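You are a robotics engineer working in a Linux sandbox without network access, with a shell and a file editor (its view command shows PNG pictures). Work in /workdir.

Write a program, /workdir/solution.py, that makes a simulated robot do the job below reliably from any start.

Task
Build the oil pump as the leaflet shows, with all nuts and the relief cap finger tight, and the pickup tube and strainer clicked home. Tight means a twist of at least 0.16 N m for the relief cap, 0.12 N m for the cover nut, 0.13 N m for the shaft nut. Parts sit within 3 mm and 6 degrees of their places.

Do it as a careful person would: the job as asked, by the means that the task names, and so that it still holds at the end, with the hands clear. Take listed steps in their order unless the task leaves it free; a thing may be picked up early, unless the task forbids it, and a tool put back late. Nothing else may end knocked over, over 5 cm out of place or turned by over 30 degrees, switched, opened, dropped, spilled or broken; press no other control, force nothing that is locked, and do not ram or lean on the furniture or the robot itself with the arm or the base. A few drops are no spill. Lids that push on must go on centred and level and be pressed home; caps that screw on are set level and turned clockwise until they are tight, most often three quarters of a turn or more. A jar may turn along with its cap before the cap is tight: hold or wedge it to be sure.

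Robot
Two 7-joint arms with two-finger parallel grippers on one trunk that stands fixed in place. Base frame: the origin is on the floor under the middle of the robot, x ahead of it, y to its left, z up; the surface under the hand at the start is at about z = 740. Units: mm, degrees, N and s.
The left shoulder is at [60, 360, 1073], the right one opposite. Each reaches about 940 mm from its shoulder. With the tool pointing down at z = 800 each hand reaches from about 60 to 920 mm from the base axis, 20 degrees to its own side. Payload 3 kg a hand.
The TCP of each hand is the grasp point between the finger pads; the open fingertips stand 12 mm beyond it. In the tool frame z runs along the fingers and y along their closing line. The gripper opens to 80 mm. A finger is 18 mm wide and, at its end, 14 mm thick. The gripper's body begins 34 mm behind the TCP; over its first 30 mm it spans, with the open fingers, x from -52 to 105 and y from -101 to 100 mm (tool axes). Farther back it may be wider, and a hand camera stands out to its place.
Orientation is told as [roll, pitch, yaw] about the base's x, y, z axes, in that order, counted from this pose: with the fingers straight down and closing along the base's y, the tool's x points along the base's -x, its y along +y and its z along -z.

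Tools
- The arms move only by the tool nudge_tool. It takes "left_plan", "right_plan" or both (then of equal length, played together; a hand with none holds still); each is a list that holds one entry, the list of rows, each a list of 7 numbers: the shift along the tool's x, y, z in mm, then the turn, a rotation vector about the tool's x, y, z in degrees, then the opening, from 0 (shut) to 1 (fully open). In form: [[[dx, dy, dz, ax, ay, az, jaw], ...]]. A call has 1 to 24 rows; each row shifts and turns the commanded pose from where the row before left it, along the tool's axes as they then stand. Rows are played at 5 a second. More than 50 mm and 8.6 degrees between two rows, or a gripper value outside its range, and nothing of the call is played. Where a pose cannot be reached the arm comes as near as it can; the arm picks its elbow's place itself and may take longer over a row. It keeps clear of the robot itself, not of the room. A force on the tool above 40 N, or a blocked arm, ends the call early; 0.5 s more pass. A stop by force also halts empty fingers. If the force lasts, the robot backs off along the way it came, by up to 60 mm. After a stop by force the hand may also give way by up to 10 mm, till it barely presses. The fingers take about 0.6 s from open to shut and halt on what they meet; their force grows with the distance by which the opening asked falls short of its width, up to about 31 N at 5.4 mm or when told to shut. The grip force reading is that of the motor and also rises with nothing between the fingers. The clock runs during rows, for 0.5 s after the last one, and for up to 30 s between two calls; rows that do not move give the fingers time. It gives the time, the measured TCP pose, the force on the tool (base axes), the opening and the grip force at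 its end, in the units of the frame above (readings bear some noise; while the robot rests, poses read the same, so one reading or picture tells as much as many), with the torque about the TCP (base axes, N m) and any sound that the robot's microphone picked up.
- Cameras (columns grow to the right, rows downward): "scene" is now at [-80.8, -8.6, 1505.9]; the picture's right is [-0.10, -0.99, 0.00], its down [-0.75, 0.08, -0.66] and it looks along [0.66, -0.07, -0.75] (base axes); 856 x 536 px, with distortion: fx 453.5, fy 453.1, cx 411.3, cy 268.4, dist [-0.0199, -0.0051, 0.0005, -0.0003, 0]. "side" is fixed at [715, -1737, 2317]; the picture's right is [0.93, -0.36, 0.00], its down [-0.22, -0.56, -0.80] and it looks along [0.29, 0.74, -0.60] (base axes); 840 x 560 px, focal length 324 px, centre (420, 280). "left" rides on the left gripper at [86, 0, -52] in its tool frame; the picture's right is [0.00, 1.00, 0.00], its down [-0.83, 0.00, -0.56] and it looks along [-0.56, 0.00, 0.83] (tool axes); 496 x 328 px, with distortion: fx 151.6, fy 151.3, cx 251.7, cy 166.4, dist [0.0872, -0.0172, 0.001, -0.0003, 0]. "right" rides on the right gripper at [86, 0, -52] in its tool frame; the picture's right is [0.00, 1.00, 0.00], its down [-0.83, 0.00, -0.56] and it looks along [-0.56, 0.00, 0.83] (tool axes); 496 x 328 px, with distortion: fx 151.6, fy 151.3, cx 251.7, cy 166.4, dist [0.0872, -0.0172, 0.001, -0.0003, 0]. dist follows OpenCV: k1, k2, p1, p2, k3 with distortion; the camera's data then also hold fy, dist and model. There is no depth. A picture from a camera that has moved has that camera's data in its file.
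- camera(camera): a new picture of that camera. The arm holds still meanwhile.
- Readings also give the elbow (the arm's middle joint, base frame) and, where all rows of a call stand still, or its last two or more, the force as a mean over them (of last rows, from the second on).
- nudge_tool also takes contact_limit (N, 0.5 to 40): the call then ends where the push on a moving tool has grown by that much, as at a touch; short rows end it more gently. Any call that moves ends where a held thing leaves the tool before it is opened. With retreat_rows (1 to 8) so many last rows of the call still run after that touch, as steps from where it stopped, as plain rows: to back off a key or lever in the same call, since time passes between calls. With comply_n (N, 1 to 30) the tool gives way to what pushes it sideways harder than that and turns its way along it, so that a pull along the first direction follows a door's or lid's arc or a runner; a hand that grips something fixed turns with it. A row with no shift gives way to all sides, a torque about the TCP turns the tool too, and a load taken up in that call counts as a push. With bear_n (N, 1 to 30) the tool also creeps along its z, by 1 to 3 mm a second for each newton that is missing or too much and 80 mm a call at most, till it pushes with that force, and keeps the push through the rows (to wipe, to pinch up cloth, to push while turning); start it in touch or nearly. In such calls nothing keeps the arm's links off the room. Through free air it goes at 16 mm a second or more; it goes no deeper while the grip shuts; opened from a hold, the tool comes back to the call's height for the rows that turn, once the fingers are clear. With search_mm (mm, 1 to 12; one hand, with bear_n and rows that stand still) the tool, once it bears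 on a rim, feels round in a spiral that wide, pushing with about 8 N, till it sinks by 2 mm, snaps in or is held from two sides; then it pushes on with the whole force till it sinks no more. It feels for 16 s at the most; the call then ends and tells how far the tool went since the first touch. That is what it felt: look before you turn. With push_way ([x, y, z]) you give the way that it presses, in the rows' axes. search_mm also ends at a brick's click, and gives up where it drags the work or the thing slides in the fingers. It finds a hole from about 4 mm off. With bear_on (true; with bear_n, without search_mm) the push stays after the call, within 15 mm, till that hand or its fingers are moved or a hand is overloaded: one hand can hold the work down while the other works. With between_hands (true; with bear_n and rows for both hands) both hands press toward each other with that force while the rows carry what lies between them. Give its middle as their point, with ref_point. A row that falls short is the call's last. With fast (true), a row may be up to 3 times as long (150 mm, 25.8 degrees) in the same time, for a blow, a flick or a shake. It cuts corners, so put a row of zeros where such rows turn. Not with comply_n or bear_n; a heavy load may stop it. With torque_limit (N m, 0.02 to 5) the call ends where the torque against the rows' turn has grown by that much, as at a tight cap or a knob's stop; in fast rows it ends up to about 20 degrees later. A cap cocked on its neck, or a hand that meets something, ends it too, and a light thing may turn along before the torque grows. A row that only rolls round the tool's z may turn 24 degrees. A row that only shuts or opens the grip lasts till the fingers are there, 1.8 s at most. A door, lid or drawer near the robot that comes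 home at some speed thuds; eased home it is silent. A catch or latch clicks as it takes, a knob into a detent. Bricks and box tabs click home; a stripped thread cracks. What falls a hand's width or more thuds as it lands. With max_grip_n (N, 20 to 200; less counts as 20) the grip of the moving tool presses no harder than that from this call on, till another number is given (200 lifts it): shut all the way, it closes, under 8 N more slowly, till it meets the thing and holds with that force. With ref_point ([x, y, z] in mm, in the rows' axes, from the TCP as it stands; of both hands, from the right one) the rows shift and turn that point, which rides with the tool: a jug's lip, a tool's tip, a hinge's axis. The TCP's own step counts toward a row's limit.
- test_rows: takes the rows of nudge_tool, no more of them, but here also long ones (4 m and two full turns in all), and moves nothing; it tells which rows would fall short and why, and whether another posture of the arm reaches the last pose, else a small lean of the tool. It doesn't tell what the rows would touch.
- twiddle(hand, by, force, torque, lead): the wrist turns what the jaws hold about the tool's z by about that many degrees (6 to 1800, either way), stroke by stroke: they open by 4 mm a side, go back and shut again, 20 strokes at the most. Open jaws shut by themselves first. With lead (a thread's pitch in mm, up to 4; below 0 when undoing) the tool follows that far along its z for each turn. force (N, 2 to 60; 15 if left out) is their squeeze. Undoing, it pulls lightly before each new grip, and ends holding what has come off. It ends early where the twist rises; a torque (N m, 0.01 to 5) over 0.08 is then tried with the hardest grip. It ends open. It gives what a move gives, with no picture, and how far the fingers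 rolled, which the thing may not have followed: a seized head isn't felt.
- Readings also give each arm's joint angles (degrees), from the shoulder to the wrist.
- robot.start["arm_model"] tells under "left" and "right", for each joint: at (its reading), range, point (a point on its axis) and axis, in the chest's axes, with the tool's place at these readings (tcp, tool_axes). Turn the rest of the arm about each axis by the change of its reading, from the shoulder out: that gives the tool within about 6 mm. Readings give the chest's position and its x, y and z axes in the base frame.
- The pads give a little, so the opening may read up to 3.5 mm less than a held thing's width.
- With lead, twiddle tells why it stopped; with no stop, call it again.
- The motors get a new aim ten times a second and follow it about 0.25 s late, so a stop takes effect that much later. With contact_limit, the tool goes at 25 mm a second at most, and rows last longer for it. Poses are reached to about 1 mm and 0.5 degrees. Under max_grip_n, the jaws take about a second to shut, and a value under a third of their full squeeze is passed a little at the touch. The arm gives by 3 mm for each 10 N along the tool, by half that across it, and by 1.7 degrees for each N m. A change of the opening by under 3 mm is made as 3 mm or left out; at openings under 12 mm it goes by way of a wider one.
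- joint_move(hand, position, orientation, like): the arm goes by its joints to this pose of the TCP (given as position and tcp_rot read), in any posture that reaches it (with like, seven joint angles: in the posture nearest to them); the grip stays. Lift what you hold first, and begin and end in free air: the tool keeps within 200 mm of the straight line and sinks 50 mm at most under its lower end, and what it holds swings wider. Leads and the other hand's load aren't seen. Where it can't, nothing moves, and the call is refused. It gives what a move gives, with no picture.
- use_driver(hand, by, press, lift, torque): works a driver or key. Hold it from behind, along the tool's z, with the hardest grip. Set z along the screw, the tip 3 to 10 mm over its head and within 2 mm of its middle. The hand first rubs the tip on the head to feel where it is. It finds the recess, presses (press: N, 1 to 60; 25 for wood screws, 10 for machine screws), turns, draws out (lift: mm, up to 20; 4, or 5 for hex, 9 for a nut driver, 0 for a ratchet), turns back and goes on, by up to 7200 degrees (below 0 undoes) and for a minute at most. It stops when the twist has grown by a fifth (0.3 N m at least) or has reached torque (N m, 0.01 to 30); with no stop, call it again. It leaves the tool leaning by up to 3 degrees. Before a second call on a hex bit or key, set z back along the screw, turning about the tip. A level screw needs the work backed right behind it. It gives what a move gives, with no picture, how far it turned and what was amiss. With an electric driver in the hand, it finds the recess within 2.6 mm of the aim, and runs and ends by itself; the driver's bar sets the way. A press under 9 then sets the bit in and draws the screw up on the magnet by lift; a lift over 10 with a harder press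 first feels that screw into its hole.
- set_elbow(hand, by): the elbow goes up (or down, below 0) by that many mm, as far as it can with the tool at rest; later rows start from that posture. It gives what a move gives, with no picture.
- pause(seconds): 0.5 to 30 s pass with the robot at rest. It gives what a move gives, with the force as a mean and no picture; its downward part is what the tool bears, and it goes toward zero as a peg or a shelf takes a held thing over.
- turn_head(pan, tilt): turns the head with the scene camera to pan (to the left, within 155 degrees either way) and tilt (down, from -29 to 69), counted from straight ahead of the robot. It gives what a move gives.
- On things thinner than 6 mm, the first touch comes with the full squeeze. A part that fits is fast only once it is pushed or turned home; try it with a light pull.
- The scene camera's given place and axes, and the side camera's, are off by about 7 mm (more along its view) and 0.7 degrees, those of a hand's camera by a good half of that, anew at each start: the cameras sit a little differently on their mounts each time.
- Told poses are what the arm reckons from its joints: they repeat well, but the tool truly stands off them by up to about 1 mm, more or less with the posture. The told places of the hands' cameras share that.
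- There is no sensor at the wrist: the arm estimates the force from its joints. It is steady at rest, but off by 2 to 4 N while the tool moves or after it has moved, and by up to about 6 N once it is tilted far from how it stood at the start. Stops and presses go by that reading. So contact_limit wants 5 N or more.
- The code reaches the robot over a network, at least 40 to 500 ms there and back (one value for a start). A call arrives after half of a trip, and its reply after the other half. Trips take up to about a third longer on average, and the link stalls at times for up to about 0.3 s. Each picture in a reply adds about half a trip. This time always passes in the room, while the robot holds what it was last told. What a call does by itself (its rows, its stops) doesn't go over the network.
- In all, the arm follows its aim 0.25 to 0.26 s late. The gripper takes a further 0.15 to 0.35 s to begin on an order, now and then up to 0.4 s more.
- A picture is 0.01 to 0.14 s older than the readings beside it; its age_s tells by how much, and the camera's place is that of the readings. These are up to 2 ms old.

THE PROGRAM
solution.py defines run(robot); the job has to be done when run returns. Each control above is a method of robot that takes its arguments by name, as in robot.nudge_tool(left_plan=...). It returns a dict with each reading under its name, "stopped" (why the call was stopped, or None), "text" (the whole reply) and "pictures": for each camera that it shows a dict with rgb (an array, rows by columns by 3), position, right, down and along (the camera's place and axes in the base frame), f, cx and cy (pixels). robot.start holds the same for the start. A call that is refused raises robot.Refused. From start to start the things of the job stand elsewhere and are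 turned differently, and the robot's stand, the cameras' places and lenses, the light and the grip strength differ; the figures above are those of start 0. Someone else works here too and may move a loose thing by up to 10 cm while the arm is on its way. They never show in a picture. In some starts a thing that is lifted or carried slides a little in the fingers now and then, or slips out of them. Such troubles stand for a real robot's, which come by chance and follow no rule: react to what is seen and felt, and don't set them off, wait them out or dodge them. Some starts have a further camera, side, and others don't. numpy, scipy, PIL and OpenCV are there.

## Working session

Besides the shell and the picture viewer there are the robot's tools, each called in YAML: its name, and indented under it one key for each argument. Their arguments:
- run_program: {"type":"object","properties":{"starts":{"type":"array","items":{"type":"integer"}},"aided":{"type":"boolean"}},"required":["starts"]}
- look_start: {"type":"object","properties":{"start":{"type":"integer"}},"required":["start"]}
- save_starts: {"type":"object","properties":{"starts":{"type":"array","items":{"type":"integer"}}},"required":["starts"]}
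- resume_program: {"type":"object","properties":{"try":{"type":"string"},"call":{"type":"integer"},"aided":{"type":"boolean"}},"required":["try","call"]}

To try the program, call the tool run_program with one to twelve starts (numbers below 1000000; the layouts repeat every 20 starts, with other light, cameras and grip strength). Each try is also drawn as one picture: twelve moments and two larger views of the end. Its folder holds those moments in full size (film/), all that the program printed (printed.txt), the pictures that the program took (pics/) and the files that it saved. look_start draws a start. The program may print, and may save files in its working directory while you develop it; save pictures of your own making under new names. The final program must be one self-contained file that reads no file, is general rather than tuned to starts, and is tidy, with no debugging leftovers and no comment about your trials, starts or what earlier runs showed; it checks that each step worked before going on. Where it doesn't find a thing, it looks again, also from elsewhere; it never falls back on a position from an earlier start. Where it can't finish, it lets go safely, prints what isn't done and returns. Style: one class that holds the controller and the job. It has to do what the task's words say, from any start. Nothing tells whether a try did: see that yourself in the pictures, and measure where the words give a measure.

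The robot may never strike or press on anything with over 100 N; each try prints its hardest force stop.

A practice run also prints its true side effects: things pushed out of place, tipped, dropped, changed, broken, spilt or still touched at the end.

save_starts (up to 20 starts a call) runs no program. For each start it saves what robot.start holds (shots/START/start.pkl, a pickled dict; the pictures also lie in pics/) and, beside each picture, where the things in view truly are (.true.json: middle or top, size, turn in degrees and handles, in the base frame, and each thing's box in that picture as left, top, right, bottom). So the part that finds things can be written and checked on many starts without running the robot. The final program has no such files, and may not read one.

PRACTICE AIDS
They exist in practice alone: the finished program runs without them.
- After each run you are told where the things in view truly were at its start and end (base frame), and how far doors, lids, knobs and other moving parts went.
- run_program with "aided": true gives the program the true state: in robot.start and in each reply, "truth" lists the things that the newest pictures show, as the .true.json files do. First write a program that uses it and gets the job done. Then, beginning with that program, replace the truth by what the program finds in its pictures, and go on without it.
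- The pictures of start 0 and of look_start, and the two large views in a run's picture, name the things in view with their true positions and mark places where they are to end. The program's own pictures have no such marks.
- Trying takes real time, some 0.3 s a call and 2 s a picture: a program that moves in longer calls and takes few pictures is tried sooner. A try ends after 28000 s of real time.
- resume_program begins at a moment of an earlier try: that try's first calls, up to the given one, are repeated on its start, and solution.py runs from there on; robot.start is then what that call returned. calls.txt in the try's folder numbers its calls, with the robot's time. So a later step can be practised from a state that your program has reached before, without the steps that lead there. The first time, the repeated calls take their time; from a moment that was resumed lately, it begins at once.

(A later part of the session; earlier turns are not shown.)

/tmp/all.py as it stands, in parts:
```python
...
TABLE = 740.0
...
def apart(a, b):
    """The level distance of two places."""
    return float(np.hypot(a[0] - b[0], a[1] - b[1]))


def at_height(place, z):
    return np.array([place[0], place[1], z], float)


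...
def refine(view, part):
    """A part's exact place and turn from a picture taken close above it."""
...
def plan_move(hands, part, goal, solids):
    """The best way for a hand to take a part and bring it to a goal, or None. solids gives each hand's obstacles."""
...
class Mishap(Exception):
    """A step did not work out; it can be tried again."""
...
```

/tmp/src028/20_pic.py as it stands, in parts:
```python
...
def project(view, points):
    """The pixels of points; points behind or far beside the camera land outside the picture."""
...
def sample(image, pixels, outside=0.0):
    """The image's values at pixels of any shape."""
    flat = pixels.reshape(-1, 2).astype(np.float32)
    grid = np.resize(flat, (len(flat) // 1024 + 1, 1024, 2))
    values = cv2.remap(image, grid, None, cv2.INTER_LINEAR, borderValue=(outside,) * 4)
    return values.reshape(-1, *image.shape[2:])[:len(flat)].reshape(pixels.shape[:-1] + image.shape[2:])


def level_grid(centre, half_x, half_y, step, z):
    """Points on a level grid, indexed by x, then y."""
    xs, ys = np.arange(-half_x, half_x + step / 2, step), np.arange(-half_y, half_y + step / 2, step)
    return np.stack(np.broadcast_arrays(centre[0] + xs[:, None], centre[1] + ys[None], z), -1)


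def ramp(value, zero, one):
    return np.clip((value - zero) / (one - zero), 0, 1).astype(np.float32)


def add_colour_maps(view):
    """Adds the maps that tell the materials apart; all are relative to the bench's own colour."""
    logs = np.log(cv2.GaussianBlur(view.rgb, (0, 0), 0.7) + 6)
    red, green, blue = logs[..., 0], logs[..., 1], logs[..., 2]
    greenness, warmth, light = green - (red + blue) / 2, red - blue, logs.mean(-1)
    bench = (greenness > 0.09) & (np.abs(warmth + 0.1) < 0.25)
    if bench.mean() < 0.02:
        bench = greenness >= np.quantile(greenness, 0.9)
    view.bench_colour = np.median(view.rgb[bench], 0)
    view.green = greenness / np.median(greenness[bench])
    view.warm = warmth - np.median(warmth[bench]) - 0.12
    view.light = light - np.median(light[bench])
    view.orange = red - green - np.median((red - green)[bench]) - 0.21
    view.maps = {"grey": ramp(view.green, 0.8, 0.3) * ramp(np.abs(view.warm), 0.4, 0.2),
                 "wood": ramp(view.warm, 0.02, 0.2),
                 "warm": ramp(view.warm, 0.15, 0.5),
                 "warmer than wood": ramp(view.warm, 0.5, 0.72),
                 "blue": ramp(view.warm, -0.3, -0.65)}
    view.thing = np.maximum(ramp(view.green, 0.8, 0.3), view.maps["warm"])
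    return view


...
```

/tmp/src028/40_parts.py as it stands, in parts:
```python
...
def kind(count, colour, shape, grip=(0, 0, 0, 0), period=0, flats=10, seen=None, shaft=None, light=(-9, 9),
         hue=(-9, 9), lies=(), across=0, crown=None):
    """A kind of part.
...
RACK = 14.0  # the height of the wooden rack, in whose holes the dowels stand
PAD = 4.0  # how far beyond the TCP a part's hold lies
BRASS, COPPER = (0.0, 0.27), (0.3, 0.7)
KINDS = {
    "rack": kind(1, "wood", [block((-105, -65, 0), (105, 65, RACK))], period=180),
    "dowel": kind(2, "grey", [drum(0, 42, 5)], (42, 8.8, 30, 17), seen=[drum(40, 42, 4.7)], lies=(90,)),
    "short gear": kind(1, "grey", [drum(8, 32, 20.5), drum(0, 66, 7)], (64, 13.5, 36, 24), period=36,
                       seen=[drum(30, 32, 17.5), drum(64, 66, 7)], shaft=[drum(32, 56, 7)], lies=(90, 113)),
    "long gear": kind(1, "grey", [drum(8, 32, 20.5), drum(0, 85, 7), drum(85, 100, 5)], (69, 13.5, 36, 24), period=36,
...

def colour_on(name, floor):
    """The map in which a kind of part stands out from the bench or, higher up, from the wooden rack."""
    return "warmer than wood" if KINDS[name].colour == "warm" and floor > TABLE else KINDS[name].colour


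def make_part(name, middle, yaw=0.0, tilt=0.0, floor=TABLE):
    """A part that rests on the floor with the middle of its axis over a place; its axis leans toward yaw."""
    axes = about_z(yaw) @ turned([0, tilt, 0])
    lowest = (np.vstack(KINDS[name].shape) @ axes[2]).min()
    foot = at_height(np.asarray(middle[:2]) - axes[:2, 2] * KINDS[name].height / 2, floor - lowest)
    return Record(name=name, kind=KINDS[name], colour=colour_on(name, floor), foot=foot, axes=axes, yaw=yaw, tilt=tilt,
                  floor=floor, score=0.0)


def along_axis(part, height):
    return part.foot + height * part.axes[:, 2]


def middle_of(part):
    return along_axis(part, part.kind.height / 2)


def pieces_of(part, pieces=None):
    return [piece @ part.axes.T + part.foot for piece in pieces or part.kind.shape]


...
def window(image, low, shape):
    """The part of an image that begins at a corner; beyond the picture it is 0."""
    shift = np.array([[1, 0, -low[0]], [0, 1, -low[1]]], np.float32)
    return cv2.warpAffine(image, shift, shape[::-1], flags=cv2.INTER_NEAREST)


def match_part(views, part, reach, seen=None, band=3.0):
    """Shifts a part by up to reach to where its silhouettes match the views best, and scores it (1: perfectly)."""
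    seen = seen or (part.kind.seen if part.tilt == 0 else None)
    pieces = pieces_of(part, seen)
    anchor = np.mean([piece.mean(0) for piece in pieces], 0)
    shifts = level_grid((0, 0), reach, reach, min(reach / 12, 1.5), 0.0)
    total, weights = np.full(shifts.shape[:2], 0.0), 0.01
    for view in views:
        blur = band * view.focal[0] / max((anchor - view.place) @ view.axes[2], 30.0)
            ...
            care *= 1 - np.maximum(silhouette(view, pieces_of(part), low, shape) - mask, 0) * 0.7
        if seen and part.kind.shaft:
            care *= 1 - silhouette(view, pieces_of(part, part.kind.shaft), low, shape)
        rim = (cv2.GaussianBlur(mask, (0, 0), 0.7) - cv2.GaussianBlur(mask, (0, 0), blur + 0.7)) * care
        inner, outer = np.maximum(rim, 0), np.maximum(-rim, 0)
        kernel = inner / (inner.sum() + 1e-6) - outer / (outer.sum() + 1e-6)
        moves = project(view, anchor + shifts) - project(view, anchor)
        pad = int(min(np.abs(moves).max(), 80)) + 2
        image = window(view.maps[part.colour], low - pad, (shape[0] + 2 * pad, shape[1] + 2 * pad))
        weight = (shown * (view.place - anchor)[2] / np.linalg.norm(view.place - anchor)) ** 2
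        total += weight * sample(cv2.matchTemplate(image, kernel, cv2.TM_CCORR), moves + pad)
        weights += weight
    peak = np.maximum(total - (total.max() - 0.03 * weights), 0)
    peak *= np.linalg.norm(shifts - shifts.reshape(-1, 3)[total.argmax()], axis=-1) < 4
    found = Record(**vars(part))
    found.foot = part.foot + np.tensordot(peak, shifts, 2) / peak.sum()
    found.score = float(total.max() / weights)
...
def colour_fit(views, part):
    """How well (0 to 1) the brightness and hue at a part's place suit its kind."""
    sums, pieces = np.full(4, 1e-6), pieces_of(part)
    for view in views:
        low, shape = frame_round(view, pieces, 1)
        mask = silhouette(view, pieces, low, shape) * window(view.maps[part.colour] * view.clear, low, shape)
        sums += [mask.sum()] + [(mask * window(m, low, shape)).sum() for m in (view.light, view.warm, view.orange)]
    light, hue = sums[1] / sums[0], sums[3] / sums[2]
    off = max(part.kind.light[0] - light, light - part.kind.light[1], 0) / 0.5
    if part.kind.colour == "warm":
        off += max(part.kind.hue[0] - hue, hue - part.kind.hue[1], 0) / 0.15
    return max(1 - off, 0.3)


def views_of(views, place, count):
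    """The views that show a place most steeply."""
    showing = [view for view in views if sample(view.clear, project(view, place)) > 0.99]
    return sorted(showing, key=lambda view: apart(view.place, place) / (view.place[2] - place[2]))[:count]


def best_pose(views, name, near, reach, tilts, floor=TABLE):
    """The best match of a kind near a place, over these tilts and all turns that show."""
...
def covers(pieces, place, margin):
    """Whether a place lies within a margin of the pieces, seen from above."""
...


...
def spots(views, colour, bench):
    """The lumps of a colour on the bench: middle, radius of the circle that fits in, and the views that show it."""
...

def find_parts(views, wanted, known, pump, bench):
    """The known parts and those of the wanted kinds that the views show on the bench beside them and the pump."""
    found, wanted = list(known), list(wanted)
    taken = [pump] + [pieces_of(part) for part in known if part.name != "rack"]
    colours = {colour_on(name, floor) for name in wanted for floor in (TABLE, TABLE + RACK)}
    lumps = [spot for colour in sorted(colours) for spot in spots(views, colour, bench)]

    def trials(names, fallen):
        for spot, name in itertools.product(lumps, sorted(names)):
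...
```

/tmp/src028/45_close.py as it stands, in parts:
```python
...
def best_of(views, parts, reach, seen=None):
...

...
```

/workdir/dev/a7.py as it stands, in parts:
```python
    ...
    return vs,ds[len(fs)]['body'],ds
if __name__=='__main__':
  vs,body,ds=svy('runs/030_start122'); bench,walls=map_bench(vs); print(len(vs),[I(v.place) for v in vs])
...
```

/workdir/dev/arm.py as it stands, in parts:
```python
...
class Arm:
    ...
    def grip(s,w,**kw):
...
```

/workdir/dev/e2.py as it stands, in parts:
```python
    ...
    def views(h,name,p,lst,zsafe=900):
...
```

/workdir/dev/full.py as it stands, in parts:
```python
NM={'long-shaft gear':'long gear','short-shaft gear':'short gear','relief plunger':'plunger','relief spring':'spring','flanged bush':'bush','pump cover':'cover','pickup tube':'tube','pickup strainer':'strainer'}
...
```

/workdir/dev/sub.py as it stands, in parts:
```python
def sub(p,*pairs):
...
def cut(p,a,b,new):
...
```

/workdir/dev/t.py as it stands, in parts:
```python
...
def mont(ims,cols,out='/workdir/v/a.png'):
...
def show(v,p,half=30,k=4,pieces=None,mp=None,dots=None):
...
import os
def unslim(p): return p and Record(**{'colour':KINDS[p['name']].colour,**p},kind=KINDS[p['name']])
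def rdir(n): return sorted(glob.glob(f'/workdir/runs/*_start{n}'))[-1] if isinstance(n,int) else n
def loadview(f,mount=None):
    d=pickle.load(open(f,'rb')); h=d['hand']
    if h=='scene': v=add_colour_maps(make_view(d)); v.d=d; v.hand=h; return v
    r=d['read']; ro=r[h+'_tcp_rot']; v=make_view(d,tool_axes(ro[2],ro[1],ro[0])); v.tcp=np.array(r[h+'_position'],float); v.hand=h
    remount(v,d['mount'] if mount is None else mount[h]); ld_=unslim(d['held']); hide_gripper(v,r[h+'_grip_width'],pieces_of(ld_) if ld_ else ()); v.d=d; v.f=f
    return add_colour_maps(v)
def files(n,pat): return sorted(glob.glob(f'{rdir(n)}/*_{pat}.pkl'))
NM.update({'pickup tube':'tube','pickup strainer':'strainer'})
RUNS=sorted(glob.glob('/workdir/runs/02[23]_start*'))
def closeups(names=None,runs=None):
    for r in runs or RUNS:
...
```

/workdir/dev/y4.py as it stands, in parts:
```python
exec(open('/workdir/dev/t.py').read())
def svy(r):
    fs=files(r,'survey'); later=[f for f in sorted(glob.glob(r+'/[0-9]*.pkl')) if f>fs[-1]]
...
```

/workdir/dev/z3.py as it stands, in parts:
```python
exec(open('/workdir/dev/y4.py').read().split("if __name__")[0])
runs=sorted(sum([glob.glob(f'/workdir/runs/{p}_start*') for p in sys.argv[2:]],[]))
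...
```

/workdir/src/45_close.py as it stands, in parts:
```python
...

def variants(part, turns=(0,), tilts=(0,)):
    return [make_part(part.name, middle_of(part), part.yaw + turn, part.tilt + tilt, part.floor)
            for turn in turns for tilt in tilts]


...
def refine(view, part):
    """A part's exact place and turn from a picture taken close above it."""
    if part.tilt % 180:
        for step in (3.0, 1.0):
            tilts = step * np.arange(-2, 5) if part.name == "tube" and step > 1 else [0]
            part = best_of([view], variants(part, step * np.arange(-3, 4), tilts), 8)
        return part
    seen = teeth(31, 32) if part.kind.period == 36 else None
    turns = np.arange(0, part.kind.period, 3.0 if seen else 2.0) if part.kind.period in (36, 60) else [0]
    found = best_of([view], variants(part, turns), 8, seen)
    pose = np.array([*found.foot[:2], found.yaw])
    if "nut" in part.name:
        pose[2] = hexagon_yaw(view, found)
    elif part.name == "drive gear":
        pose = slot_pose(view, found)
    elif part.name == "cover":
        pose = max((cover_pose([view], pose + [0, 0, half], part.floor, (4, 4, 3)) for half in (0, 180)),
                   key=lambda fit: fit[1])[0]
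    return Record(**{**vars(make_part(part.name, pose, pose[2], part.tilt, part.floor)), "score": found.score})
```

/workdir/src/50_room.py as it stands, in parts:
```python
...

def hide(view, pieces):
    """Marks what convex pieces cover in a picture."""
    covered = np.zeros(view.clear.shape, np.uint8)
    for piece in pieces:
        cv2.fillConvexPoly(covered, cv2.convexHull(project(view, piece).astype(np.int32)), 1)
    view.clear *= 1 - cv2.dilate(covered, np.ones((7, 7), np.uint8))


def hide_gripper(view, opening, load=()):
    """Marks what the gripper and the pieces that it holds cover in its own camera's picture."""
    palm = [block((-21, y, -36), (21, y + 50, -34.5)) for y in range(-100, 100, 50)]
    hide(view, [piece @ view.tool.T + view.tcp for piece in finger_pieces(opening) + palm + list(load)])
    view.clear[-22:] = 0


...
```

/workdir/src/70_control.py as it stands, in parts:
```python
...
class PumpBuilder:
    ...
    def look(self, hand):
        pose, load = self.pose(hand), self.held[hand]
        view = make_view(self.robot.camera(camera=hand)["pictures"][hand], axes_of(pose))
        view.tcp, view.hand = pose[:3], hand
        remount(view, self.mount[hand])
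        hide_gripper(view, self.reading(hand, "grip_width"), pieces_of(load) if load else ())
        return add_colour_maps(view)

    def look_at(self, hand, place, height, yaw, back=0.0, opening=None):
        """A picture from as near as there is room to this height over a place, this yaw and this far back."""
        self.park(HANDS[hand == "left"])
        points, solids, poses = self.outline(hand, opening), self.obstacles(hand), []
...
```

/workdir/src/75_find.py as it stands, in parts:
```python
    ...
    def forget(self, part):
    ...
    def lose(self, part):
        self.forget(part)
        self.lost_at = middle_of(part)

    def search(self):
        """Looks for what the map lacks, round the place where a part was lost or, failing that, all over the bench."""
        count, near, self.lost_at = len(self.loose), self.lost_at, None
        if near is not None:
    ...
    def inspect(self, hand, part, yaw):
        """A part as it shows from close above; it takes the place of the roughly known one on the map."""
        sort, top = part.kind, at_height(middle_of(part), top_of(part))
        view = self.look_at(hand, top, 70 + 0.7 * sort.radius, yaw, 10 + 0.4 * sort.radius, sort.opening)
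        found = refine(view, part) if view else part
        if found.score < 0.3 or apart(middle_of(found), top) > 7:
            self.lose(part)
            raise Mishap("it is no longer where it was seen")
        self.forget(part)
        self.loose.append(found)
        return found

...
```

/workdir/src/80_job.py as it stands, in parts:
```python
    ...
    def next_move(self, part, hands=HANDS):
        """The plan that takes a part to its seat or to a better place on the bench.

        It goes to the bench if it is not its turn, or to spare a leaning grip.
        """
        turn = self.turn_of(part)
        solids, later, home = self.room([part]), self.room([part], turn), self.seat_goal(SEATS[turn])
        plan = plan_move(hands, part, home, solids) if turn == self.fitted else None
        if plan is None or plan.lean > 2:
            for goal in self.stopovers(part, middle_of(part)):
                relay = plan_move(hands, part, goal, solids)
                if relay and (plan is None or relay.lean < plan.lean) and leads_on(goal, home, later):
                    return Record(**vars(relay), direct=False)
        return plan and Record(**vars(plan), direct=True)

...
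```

View /workdir/v/a.png

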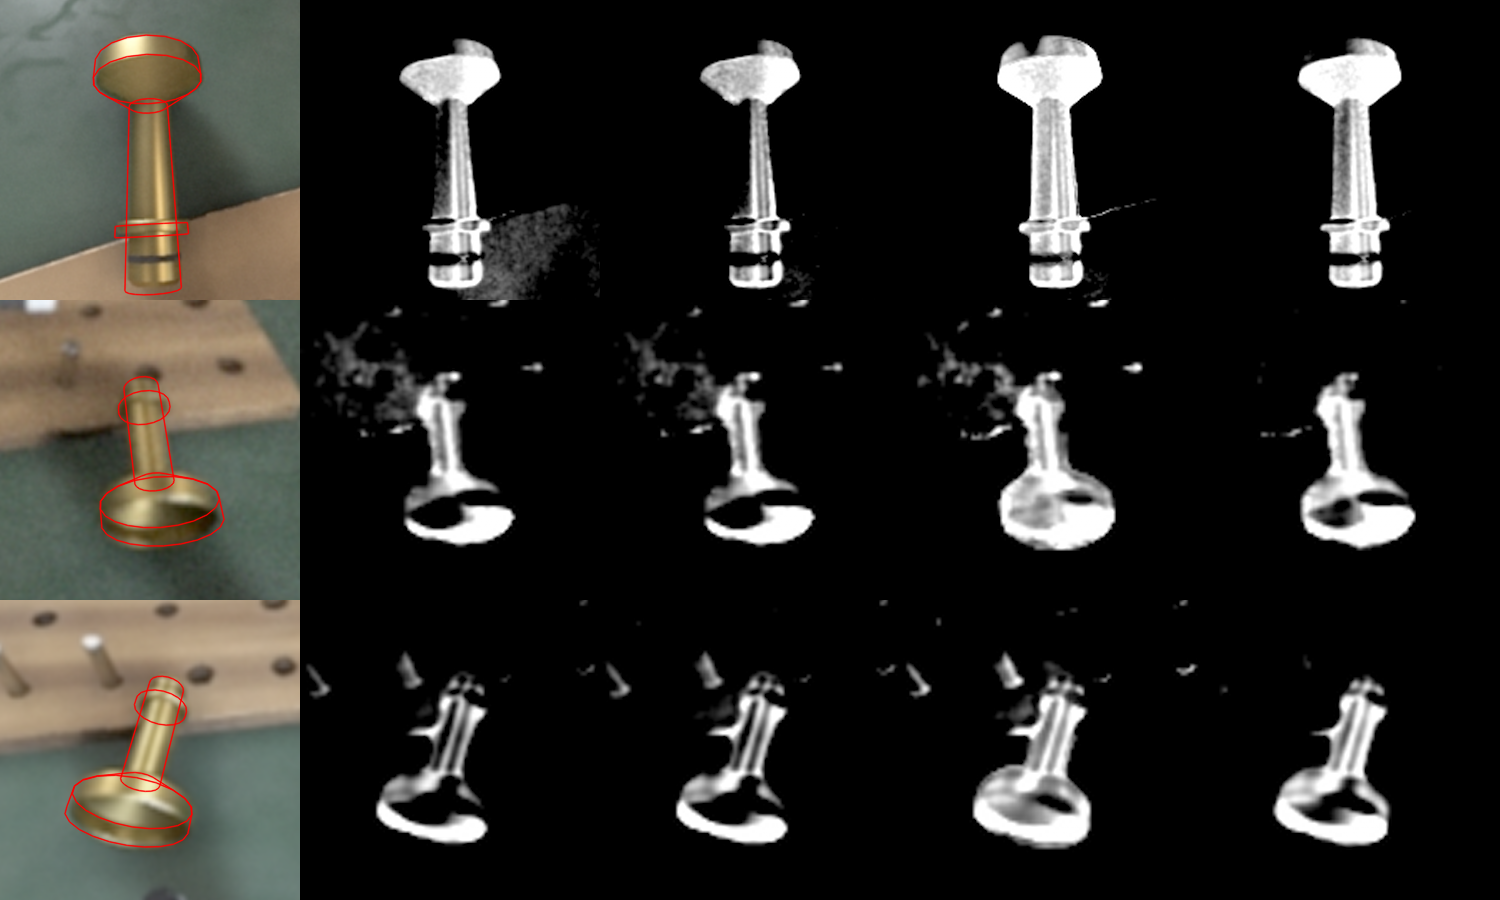

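```bash
cd /workdir; cat > /tmp/e.py <<'E'
exec(open('/workdir/dev/sub.py').read())
sub('20_pic.py','''                 "warmer than wood": ramp(view.warm, 0.5, 0.72),
''','')
cut('40_parts.py','def colour_on(','def make_part(','')
sub('40_parts.py','colour=colour_on(name, floor), foot=foot, axes=axes, yaw=yaw, tilt=tilt,\n                  floor=floor, score=0.0)','foot=foot, axes=axes, yaw=yaw, tilt=tilt, floor=floor, score=0.0)',
'window(view.maps[part.colour], low - pad','window(view.maps[part.kind.colour], low - pad',
'window(view.maps[part.colour] * view.clear','window(view.maps[part.kind.colour] * view.clear',
'''def match_part(views''','''def outline_mask(view, pieces):
    """The pixels that convex pieces cover in a picture, with some to spare."""
    covered = np.zeros(view.clear.shape, np.uint8)
    for piece in pieces:
        cv2.fillConvexPoly(covered, cv2.convexHull(project(view, piece).astype(np.int32)), 1)
    return cv2.dilate(covered, np.ones((7, 7), np.uint8)) > 0


def hide(view, pieces):
    """Marks what convex pieces cover in a picture."""
    view.clear[outline_mask(view, pieces)] = 0


def discount_rack(view, rack):
    """Takes the wood of the rack out of a view's map of warm things."""
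    region = outline_mask(view, pieces_of(rack)) & (view.warm > 0.15)
    if region.any():
        warm, orange = view.warm[region], view.orange[region]
        unlike = np.hypot(np.maximum(warm - np.clip(np.median(warm), 0.3, 0.55), 0),
                          1.5 * (orange - np.clip(np.median(orange), 0.12, 0.27)))
        view.maps["warm"][region] *= ramp(unlike, 0.08, 0.22)


def match_part(views''',
'''    showing = [view for view in views if sample(view.clear, project(view, place)) > 0.99]
    return sorted(showing, key=lambda view: apart(view.place, place) / (view.place[2] - place[2]))[:count]
''','''    def slant(view):
        return apart(view.place, place) / (view.place[2] - place[2])

    showing = sorted((view for view in views if sample(view.clear, project(view, place)) > 0.99), key=slant)
    return [view for view in showing[:count] if slant(view) < max(1.3, slant(showing[0]) + 0.2)]
''')
sub('45_close.py','view.maps[part.colour]','view.maps[part.kind.colour]',
'''            tilts = step * np.arange(-2, 5) if part.name == "tube" and step > 1 else [0]
            part = best_of([view], variants(part, step * np.arange(-3, 4), tilts), 8)
''','''            part = best_of([view], variants(part, step * np.arange(-3, 4)), 8)
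''',
'''def variants(part, turns=(0,), tilts=(0,)):
    return [make_part(part.name, middle_of(part), part.yaw + turn, part.tilt + tilt, part.floor)
            for turn in turns for tilt in tilts]
''','''def variants(part, turns):
    return [make_part(part.name, middle_of(part), part.yaw + turn, part.tilt, part.floor) for turn in turns]
''')
cut('50_room.py','def hide(view','def hide_gripper','')
cut('40_parts.py','def find_parts(',None,'''def candidates(spot, name, fallen, rack):
    """The best matches of a kind at a lump, standing or fallen, for each floor that it may have there."""
    sort, floors, tilts = KINDS[name], [TABLE], KINDS[name].lies if fallen else (0,)
    if sort.colour != spot.colour or not tilts or not sort.radius / 4 - 2 < spot.radius < sort.radius + 12:
        return
    if rack and covers(pieces_of(rack), spot.place, 0):
        floors = [IN_RACK] * (name == "dowel" and not fallen) + [TABLE + RACK] + [TABLE] * (name == "tube")
    if rack and name == "tube" and fallen and covers(pieces_of(rack), spot.place, sort.height):
        tilts += PROPPED
    reach = 12 + sort.height / 2 * (sort.height > 60) if fallen else max(12, sort.radius / 3)
    for rank, floor in enumerate(floors):
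        found = best_pose(spot.views[:4 if fallen else 6], name, spot.place, reach, tilts, floor)
        found.score -= 0.05 * rank
        yield found


def reconsidered(views, part):
    """A part that was taken to stand, or the same as a fallen one if that matches much better."""
    if not (part.kind.lies and 0.52 < part.score < 0.7):
        return part
    middle = middle_of(part)
    fallen = best_pose(views_of(views, middle, 4), part.name, middle, 12, part.kind.lies, part.floor)
    return fallen if fallen.score > part.score + 0.12 else part


def rack_among(parts):
    return next((part for part in parts if part.name == "rack"), None)


def find_parts(views, wanted, known, pump, bench):
    """The known parts and those of the wanted kinds that the views show on the bench beside them and the pump."""
    found, wanted, taken = list(known), list(wanted), []

    def explain(pieces):
        taken.append(pieces)
        for view in views:
            hide(view, pieces)

    def trials(lumps, names, fallen):
        return [part for spot in lumps if not any(covers(shape, spot.place, 3) for shape in taken)
                for name in sorted(set(names) & set(wanted)) for part in candidates(spot, name, fallen, rack_among(found))]

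    def accept(parts, least):
        for part in sorted(parts, key=lambda part: -part.score):
            if part.score > least and part.name in wanted and not any(covers(shape, middle_of(part), 3) for shape in taken):
                wanted.remove(part.name)
                found.append(part)
                if part.name != "rack":
                    explain(pieces_of(part))

    if "rack" in wanted:
        accept(trials(spots(views, "wood", bench), ["rack"], False), 0.35)
        for view in views if rack_among(found) else ():
            discount_rack(view, rack_among(found))
    for pieces in [pump] + [pieces_of(part) for part in known if part.name != "rack"]:
        explain(pieces)
    lumps = [spot for colour in sorted({KINDS[name].colour for name in wanted}) for spot in spots(views, colour, bench)]
    if rack_among(found) and "dowel" in wanted:
        seeds = pieces_of(rack_among(found), [level_grid((0, 0), 100, 60, 20.0, 46.0).reshape(-1, 3)])[0]
        lumps += [Record(colour="grey", place=seed, radius=4, views=views_of(views, seed, 6)) for seed in seeds]
    accept(trials(lumps, ["cover"], False), 0.35)
    accept(trials(lumps, ["tube"], True), 0.5)
    accept([reconsidered(views, part) for part in trials(lumps, set(KINDS) - {"cover"}, False)], 0.52)
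    accept(trials(lumps, KINDS, False) + trials(lumps, KINDS, True), 0.22)
    return found
''')
sub('40_parts.py','''PAD = 4.0''','''IN_RACK = TABLE + 4  # the floor of those holes
PROPPED = (64, 90.5)  # the tube's tilts with one end on the rack
PAD = 4.0''')
sub('70_control.py','''        return add_colour_maps(view)
''','''        add_colour_maps(view)
        if rack_among(self.loose):
            discount_rack(view, rack_among(self.loose))
        return view
''')
sub('80_job.py','''        It goes to the bench if it is not its turn, or to spare a leaning grip.
''','''        It goes to the bench if it is not its turn, if it may lie propped on something, or to spare a leaning grip.
''','''        plan = plan_move(hands, part, home, solids) if turn == self.fitted else None
''','''        propped = part.tilt and any(covers(pieces_of(other), along_axis(part, height), 10) for other in self.loose
                                    if other is not part for height in (0, part.kind.height))
        plan = plan_move(hands, part, home, solids) if turn == self.fitted and not propped else None
''')
E
python /tmp/e.py; grep -n "\.colour" src/*.py | cut -c1-140
python - <<'E'
import re
s=open('/workdir/dev/t.py').read()
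s=s.replace("Record(**{'colour':KINDS[p['name']].colour,**p},kind=KINDS[p['name']])","Record(**{k:v for k,v in p.items() if k!='colour'},kind=KINDS[p['name']])")
s=s.replace("""    return add_colour_maps(v)
def files""","""    add_colour_maps(v)
    for p in d['loose']:
        if p['name']=='rack': discount_rack(v,unslim(p))
    return v
def files""")
open('/workdir/dev/t.py','w').write(s)
a=open('/workdir/dev/a7.py').read(); y=open('/workdir/dev/y4.py').read()
open('/workdir/dev/y4.py','w').write("exec(open('/workdir/dev/t.py').read())\n"+a[a.index('def svy'):a.index("if __name__")]+"if __name__=='__main__': pass\n")
E
(python dev/z3.py 0 028 030 > /tmp/r0.txt 2>&1 & python dev/z3.py 1 028 030 > /tmp/r1.txt 2>&1; wait); cat /tmp/r0.txt /tmp/r1.txt | cut -c1-220
```

```text
src/40_parts.py:165:        image = window(view.maps[part.kind.colour], low - pad, (shape[0] + 2 * pad, shape[1] + 2 * pad))
src/40_parts.py:182:        mask = silhouette(view, pieces, low, shape) * window(view.maps[part.kind.colour] * view.clear, low, shape)
src/40_parts.py:186:    if part.kind.colour == "warm":
src/40_parts.py:288:    if sort.colour != spot.colour or not tilts or not sort.radius / 4 - 2 < spot.radius < sort.radius + 12:
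src/40_parts.py:341:    lumps = [spot for colour in sorted({KINDS[name].colour for name in wanted}) for spot in spots(views, colour, bench)]
src/45_close.py:26:    across, image = along[..., ::-1] * [1, -1], np.dstack([view.light, view.maps[part.kind.colour]])
028_start101 24 19 63 low [('short gear', 113, 0.66)] rack [0.71]  
028_start105 24 19 40 low [] rack [0.68]  
028_start111 24 19 38 low [] rack [0.76]  
028_start113 24 19 72 low [('long gear', 103, 0.56)] rack [0.73] BAD [('long gear', 31)]
028_start116 24 19 42 low [] rack [0.81]  
028_start118 24 19 80 low [('long gear', 0, 0.39)] rack [0.74]  
030_start115 24 19 37 low [] rack [0.85]  
030_start120 24 19 38 low [] rack [0.73]  
030_start124 24 19 46 low [] rack [0.79]  
030_start127 24 19 40 low [] rack [0.64]  
030_start129 24 19 37 low [] rack [0.74]  
030_start134 24 19 35 low [] rack [0.77]  
028_start103 24 19 71 low [('long gear', 0, 0.49), ('tube', 77.1, 0.48)] rack [0.57]  
028_start106 24 19 35 low [] rack [0.72]  
028_start112 24 19 38 low [] rack [0.64]  
028_start115 24 19 36 low [] rack [0.85]  
028_start117 24 19 34 low [] rack [0.79]  
028_start119 24 19 61 low [('short gear', 113, 0.48)] rack [0.73] BAD [('short gear', 11)]
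030_start119 24 19 52 low [('short gear', 113, 0.49)] rack [0.74] BAD [('short gear', 11)]
030_start122 24 19 39 low [('long gear', 0, 0.53)] rack [0.76]  
030_start126 24 19 39 low [] rack [0.65]  
030_start128 24 19 34 low [] rack [0.76]  
030_start130 24 19 44 low [('short gear', 0, 0.54)] rack [0.68]  
030_start138 24 19 78 low [('long gear', 0, 0.38)] rack [0.68]  
```

```bash
cd /workdir; cat > dev/a8.py <<'E'
exec(open('/workdir/dev/y4.py').read().split("if __name__")[0])
ims=[]
for r,nm in (('028_start113','long gear'),('028_start118','long gear'),('028_start119','short gear')):
    vs,body,ds=svy('runs/'+r); t=[t for d in ds for t in d['truth'] or [] if NM.get(t['name'])==nm][0]; p=make_part(nm,t['centre'],t['yaw'])
    near=views_of(vs,at_height(p.foot,772),5); print(r,p.foot,[round(match_part([v],p,3).score,2) for v in near],match_part(near,p,6).score,[round(match_part([v],p,3,p.kind.shape).score,2) for v in near])
    near=(near+near)[:4]
    for v in near: ims+=[show(v,at_height(p.foot,785),40,2.5),show(v,at_height(p.foot,785),40,2.5,mp=v.maps['grey'],dots=np.vstack(pieces_of(p,p.kind.seen)))]
mont(ims,8)
E
python dev/a8.py
```

```text
028_start113 [578. 134. 740.] [0.0, 0.0, 0.5, 0.51, 0.15] 0.3940695632595945 [0.0, 0.0, 0.39, 0.56, 0.11]
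028_start118 [785. 100. 740.] [0.63, 0.35, 0.19] 0.4285389475864169 [0.46, 0.42, 0.19]
028_start119 [821.  88. 740.] [0.58, 0.43, 0.3] 0.4610721771628103 [0.54, 0.66, 0.48]
```

View /workdir/v/a.png

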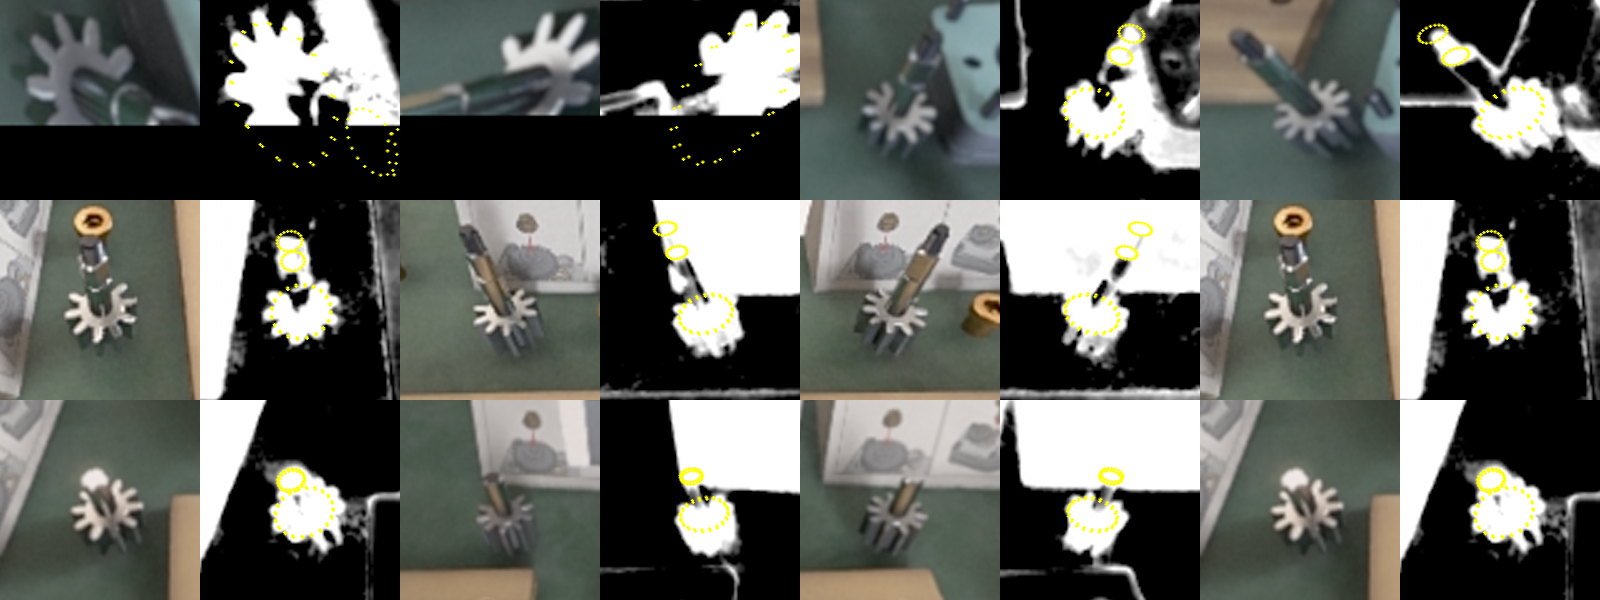

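```bash
cd /workdir; cat > dev/a9.py <<'E'
exec(open('/workdir/dev/t.py').read())
import collections
fs=sorted(f for f in glob.glob('runs/02[578]_start*/*nadir*.pkl')+glob.glob('runs/030_start*/*nadir*.pkl')); R=collections.defaultdict(list); cnt=collections.Counter()
for f in fs[int(sys.argv[1])::2]:
    nm=f.split('nadir_')[1][:-4].replace('-',' ')
    if not KINDS[nm].lies: continue
    v=loadview(f); c=[unslim(p) for p in v.d['loose'] if p['name']==nm]
    if not c: continue
    p=min(c,key=lambda p:apart(p.foot,v.place)); T=[t for t in v.d['truth'] or [] if NM.get(t['name'],t['name'])==nm and apart(t['centre'],middle_of(p))<25]
    tt=T[0]['tilt'] if T else None
    if nm=='tube': continue
    a=refine(v,p)
    if a.score>.6 and not tt and cnt[nm]>3: continue
    cnt[nm]+=1
    o=[best_pose([v],nm,middle_of(p),20,[t],TABLE if p.floor==IN_RACK and t else p.floor) for t in (0,*p.kind.lies)]
    print(f[5:22],nm,'true',tt,'map',p.tilt,round(a.score,2),[(q.tilt,round(q.score,2)) for q in o],flush=True)
E
(python dev/a9.py 0 > /tmp/r0.txt 2>&1 & python dev/a9.py 1 > /tmp/r1.txt 2>&1; wait); cat /tmp/r0.txt /tmp/r1.txt | sort -k2,3 -s | cut -c1-120 | awk '{k=$2$3$4$5; if(c[k]++<7)print}'
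```

```text
025_start61/0285_ bush true 0 map 0 0.87 [(0, 0.87), (80, 0.53), (180, 0.54)]
025_start66/0235_ bush true 0 map 0 0.87 [(0, 0.87), (80, 0.55), (180, 0.7)]
025_start83/0239_ bush true 0 map 0 0.94 [(0, 0.89), (80, 0.53), (180, 0.57)]
027_start100/0229 bush true 0 map 0 0.9 [(0, 0.87), (80, 0.54), (180, 0.63)]
027_start107/0278 bush true 180 map 0 0.41 [(0, 0.46), (80, 0.45), (180, 0.81)]
027_start107/0299 bush true 180 map 0 0.41 [(0, 0.43), (80, 0.43), (180, 0.76)]
027_start107/0333 bush true 180 map 0 0.44 [(0, 0.47), (80, 0.42), (180, 0.84)]
027_start107/0368 bush true 180 map 0 0.43 [(0, 0.48), (80, 0.42), (180, 0.84)]
027_start107/0389 bush true 180 map 0 0.44 [(0, 0.48), (80, 0.42), (180, 0.86)]
027_start107/0410 bush true None map 0 0.44 [(0, 0.46), (80, 0.43), (180, 0.86)]
027_start114/0354 bush true 180 map 0 0.48 [(0, 0.53), (80, 0.42), (180, 0.83)]
027_start114/0392 bush true 180 map 0 0.51 [(0, 0.56), (80, 0.43), (180, 0.85)]
027_start114/0454 bush true None map 0 0.45 [(0, 0.5), (80, 0.41), (180, 0.81)]
030_start130/0265 bush true 79 map 80 0.83 [(0, 0.58), (80, 0.85), (180, 0.58)]
025_start61/0269_ bush true 0 map 0 0.89 [(0, 0.86), (80, 0.53), (180, 0.57)]
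025_start66/0251_ bush true 0 map 0 0.88 [(0, 0.89), (80, 0.55), (180, 0.7)]
025_start83/0223_ bush true 0 map 0 0.91 [(0, 0.86), (80, 0.55), (180, 0.66)]
027_start107/0316 bush true None map 0 0.43 [(0, 0.47), (80, 0.41), (180, 0.81)]
027_start107/0351 bush true None map 0 0.44 [(0, 0.47), (80, 0.42), (180, 0.86)]
027_start107/0414 bush true None map 0 0.4 [(0, 0.44), (80, 0.41), (180, 0.78)]
027_start114/0307 bush true None map 0 0.0 [(0, 0.0), (80, 0.0), (180, 0.0)]
027_start114/0335 bush true 79 map 80 0.89 [(0, 0.54), (80, 0.9), (180, 0.49)]
025_start61/0377_ cover nut true 0 map 0 0.82 [(0, 0.83), (110, 0.73), (180, 0.73)]
025_start61/0534_ cover nut true 0 map 0 0.85 [(0, 0.83), (110, 0.72), (180, 0.67)]
025_start66/0267_ cover nut true 0 map 0 0.86 [(0, 0.86), (110, 0.68), (180, 0.66)]
025_start66/0899_ cover nut true 0 map 0 0.78 [(0, 0.79), (110, 0.72), (180, 0.75)]
025_start61/0303_ cover nut true 0 map 0 0.87 [(0, 0.83), (110, 0.71), (180, 0.7)]
025_start61/0454_ cover nut true 0 map 0 0.84 [(0, 0.84), (110, 0.72), (180, 0.74)]
025_start66/0354_ cover nut true 0 map 0 0.82 [(0, 0.84), (110, 0.7), (180, 0.71)]
030_start119/0562 cover nut true None map 0.0 0.0 [(0, 0.01), (110, 0.01), (180, 0.01)]
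030_start124/0360 cover nut true None map 0 0.0 [(0, 0.0), (110, 0.01), (180, 0.0)]
025_start61/0074_ dowel true 0 map 0 0.8 [(0, 0.78), (90, 0.27)]
025_start66/0089_ dowel true 0 map 0 0.82 [(0, 0.84), (90, 0.32)]
025_start71/0074_ dowel true 0 map 0 0.79 [(0, 0.82), (90, 0.27)]
025_start83/0090_ dowel true 0 map 0 0.82 [(0, 0.85), (90, 0.26)]
027_start114/0109 dowel true None map 0 0.03 [(0, 0.45), (90, 0.23)]
030_start134/0118 dowel true None map 0 0.0 [(0, 0.44), (90, 0.22)]
030_start134/0143 dowel true None map 0 0.0 [(0, 0.0), (90, 0.0)]
030_start134/0167 dowel true None map 0 0.0 [(0, 0.0), (90, 0.12)]
030_start134/0200 dowel true None map 0 0.0 [(0, 0.0), (90, 0.15)]
025_start61/0091_ dowel true 0 map 0 0.76 [(0, 0.78), (90, 0.23)]
025_start66/0074_ dowel true 0 map 0 0.76 [(0, 0.81), (90, 0.3)]
025_start71/0090_ dowel true 0 map 0 0.83 [(0, 0.85), (90, 0.33)]
027_start114/0095 dowel true None map 0 0.0 [(0, 0.22), (90, 0.15)]
025_start66/1122_ drive gear true 0 map 0 0.47 [(0, 0.55), (180, 0.37)]
027_start100/0914 drive gear true 0 map 0 0.55 [(0, 0.63), (180, 0.39)]
027_start104/0582 drive gear true 0 map 0 0.51 [(0, 0.59), (180, 0.39)]
027_start108/0631 drive gear true 0 map 0 0.48 [(0, 0.57), (180, 0.51)]
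028_start106/0613 drive gear true 0 map 0 0.48 [(0, 0.58), (180, 0.38)]
028_start112/0578 drive gear true 0 map 0 0.51 [(0, 0.6), (180, 0.39)]
028_start113/0560 drive gear true 0 map 0 0.49 [(0, 0.58), (180, 0.47)]
025_start66/0121_ long gear true 0 map 0 0.76 [(0, 0.59), (90, 0.19), (103, 0.17)]
025_start83/0121_ long gear true 0 map 0 0.7 [(0, 0.6), (90, 0.26), (103, 0.26)]
027_start100/0119 long gear true 0 map 0 0.7 [(0, 0.62), (90, 0.23), (103, 0.24)]
027_start102/0138 long gear true 0 map 0 0.77 [(0, 0.53), (90, 0.24), (103, 0.26)]
027_start110/0123 long gear true 0 map 0 0.54 [(0, 0.55), (90, 0.19), (103, 0.22)]
025_start61/0143_ long gear true 0 map 0 0.79 [(0, 0.55), (90, 0.22), (103, 0.27)]
025_start71/0142_ long gear true 0 map 0 0.7 [(0, 0.57), (90, 0.22), (103, 0.22)]
025_start61/0160_ plunger true 0 map 0 0.88 [(0, 0.87), (90, 0.47)]
025_start71/0159_ plunger true 0 map 0 0.8 [(0, 0.83), (90, 0.42)]
027_start104/0137 plunger true 0 map 0 0.75 [(0, 0.78), (90, 0.48)]
027_start107/0151 plunger true 0 map 0 0.82 [(0, 0.85), (90, 0.46)]
025_start66/0138_ plunger true 0 map 0 0.76 [(0, 0.8), (90, 0.43)]
025_start83/0139_ plunger true 0 map 0 0.82 [(0, 0.85), (90, 0.46)]
027_start100/0135 plunger true 0 map 0 0.81 [(0, 0.87), (90, 0.46)]
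030_start129/0148 plunger true None map 0 0.0 [(0, 0.0), (90, 0.0)]
025_start61/0190_ relief cap true 0 map 0 0.68 [(0, 0.76), (90, 0.4), (180, 0.45)]
025_start66/0181_ relief cap true 0 map 0.0 0.76 [(0, 0.81), (90, 0.38), (180, 0.42)]
027_start104/0167 relief cap true 0 map 0 0.78 [(0, 0.83), (90, 0.47), (180, 0.5)]
027_start107/0178 relief cap true 0 map 0 0.76 [(0, 0.84), (90, 0.43), (180, 0.43)]
028_start117/0171 relief cap true None map 0 0.0 [(0, np.float64(0.0)), (90, np.float64(0.0)), (180, np.float64(0.0))]
025_start66/0169_ relief cap true 0 map 0 0.74 [(0, 0.78), (90, 0.39), (180, 0.41)]
025_start83/0169_ relief cap true 0 map 0 0.75 [(0, 0.81), (90, 0.39), (180, 0.44)]
027_start100/0164 relief cap true 0 map 0 0.65 [(0, 0.72), (90, 0.42), (180, 0.4)]
025_start61/0647_ shaft nut true None map 0 0.87 [(0, 0.91), (110, 0.69), (180, 0.66)]
025_start66/1153_ shaft nut true None map 0.0 0.9 [(0, 0.94), (110, 0.63), (180, 0.69)]
025_start83/0612_ shaft nut true None map 0 0.91 [(0, 0.88), (110, 0.69), (180, 0.69)]
027_start100/0955 shaft nut true None map 0 0.88 [(0, 0.9), (110, 0.72), (180, 0.66)]
025_start66/1142_ shaft nut true None map 0 0.91 [(0, 0.88), (110, 0.71), (180, 0.69)]
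027_start104/0599 shaft nut true None map 0 0.86 [(0, 0.89), (110, 0.67), (180, 0.62)]
027_start108/0653 shaft nut true None map 0 0.9 [(0, 0.92), (110, 0.66), (180, 0.66)]
025_start61/0108_ short gear true 113 map 113 0.54 [(0, 0.62), (90, 0.42), (113, 0.58)]
025_start61/0128_ short gear true 0 map 0.0 0.79 [(0, 0.46), (90, 0.32), (113, 0.27)]
025_start71/0105_ short gear true None map 0 0.01 [(0, 0.03), (90, 0.16), (113, 0.13)]
025_start71/0127_ short gear true 0 map 0.0 0.72 [(0, 0.46), (90, 0.31), (113, 0.28)]
028_start101/0122 short gear true 90 map 90 0.59 [(0, 0.44), (90, 0.67), (113, 0.62)]
030_start120/0111 short gear true None map 0 0.01 [(0, 0.08), (90, 0.1), (113, 0.13)]
025_start61/0118_ short gear true 90 map 90 0.61 [(0, 0.45), (90, 0.69), (113, 0.59)]
025_start66/0105_ short gear true 0 map 0 0.75 [(0, 0.47), (90, 0.32), (113, 0.28)]
025_start71/0117_ short gear true 90 map 90 0.6 [(0, 0.38), (90, 0.66), (113, 0.61)]
025_start83/0105_ short gear true 0 map 0 0.79 [(0, 0.47), (90, 0.34), (113, 0.28)]
027_start110/0106 short gear true 0 map 0 0.47 [(0, 0.47), (90, 0.31), (113, 0.37)]
028_start101/0108 short gear true 113 map 113 0.49 [(0, 0.59), (90, 0.42), (113, 0.53)]
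030_start120/0122 short gear true 90 map 90 0.59 [(0, 0.39), (90, 0.67), (113, 0.63)]
025_start66/0153_ spring true 0 map 0 0.92 [(0, 0.88), (90, 0.3)]
025_start83/0153_ spring true 0 map 0 0.88 [(0, 0.88), (90, 0.36)]
027_start100/0149 spring true 0 map 0 0.88 [(0, 0.87), (90, 0.35)]
027_start102/0167 spring true 0 map 0 0.89 [(0, 0.89), (90, 0.35)]
030_start122/0238 spring true 90 map 90 0.82 [(0, 0.53), (90, 0.84)]
030_start122/0305 spring true 90 map 90 0.82 [(0, 0.54), (90, 0.84)]
025_start61/0174_ spring true 0 map 0 0.85 [(0, 0.87), (90, 0.35)]
027_start104/0152 spring true 0 map 0 0.83 [(0, 0.83), (90, 0.35)]
027_start107/0163 spring true 0 map 0 0.88 [(0, 0.87), (90, 0.35)]
030_start122/0292 spring true 90 map 90 0.83 [(0, 0.53), (90, 0.84)]
```

```bash
cd /workdir; cat > /tmp/e.py <<'E'
exec(open('/workdir/dev/sub.py').read())
sub('40_parts.py','''        found.score -= 0.05 * rank
''','''        found.score -= 0.05 * rank + 0.13 * (fallen and "gear" in name)
''')
open('/workdir/src/45_close.py','a').write('''

def recognise(view, part, others):
    """As refine, but a part that matches poorly is also sought further off and lying otherwise, beside the others."""
    found = refine(view, part)
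    if found.score < 0.8:
        hide(view, [piece for other in others if other.name != "rack" for piece in pieces_of(other)])
        best = max((best_pose([view], part.name, middle_of(part), 20, [tilt], part.floor)
                    for tilt in {0, part.tilt, *part.kind.lies}), key=lambda trial: trial.score + 0.1 * (trial.tilt == part.tilt))
        if best.score > found.score and (best.tilt != part.tilt or apart(middle_of(best), middle_of(found)) > 4):
            return refine(view, best)
    return found
''')
sub('75_find.py','''        found = refine(view, part) if view else part
        if found.score < 0.3 or apart(middle_of(found), top) > 7:
            self.lose(part)
            raise Mishap("it is no longer where it was seen")
        self.forget(part)
''','''        self.forget(part)
        found = recognise(view, part, self.loose) if view else part
        if found.score < (0.3 if apart(middle_of(found), top) < 7 else 0.45):
            self.lose(part)
            raise Mishap("it is no longer where it was seen")
''')
E
python /tmp/e.py; cat > dev/a9.py <<'E'
exec(open('/workdir/dev/t.py').read())
fs=sorted(f for f in glob.glob('runs/02[78]_start*/*nadir*.pkl')+glob.glob('runs/030_start*/*nadir*.pkl')); n=0; tt0=time.time()
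for f in fs[int(sys.argv[1])::2]:
    nm=f.split('nadir_')[1][:-4].replace('-',' ')
    v=loadview(f); L=[unslim(p) for p in v.d['loose']]; c=[p for p in L if p.name==nm]
    if not c: continue
    p=min(c,key=lambda p:apart(p.foot,v.place)); T=[t for t in v.d['truth'] or [] if NM.get(t['name'],t['name'])==nm and apart(t['centre'],middle_of(p))<25]
    a=refine(v,p); b=recognise(v,p,[q for q in L if q is not p]); n+=1
    if a.tilt!=b.tilt or apart(a.foot,b.foot)>.01: print(f[5:22],nm,'true',T and (T[0]['tilt'],round(apart(T[0]['centre'],middle_of(b)),1)),'was',a.tilt,round(a.score,2),'now',b.tilt,round(b.score,2),round(apart(middle_of(a),middle_of(b))),flush=True)
print(n,time.time()-tt0)
E
(python dev/a9.py 0 > /tmp/r0.txt 2>&1 & python dev/a9.py 1 > /tmp/r1.txt 2>&1; wait); cat /tmp/r0.txt /tmp/r1.txt | sort | cut -c1-120 | awk '{k=substr($1,1,12)$2; if(c[k]++<3)print}'
```

```text
027_start107/0351 bush true [] was 0 0.44 now 180 0.83 3
027_start107/0368 bush true (180, 1.7) was 0 0.43 now 180 0.84 3
027_start107/0372 bush true (180, 1.9) was 0 0.42 now 180 0.8 3
027_start109/0585 shaft nut true [] was 0 0.0 now 0 0.0 16
027_start114/0095 dowel true [] was 0 0.0 now 0 0.0 10
027_start114/0307 bush true [] was 0 0.0 now 0 0.0 26
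028_start117/0171 relief cap true [] was 0 0.0 now 0 0.0 32
030_start119/0562 cover nut true [] was 0.0 0.0 now 0 0.0 22
030_start120/0111 short gear true [] was 0 0.01 now 0 0.08 26
030_start124/0360 cover nut true [] was 0 0.0 now 0 0.01 14
030_start129/0148 plunger true [] was 0 0.0 now 0 0.0 17
030_start134/0200 dowel true [] was 0 0.0 now 0 0.0 25
319 36.930655002593994
320 39.254318714141846
```

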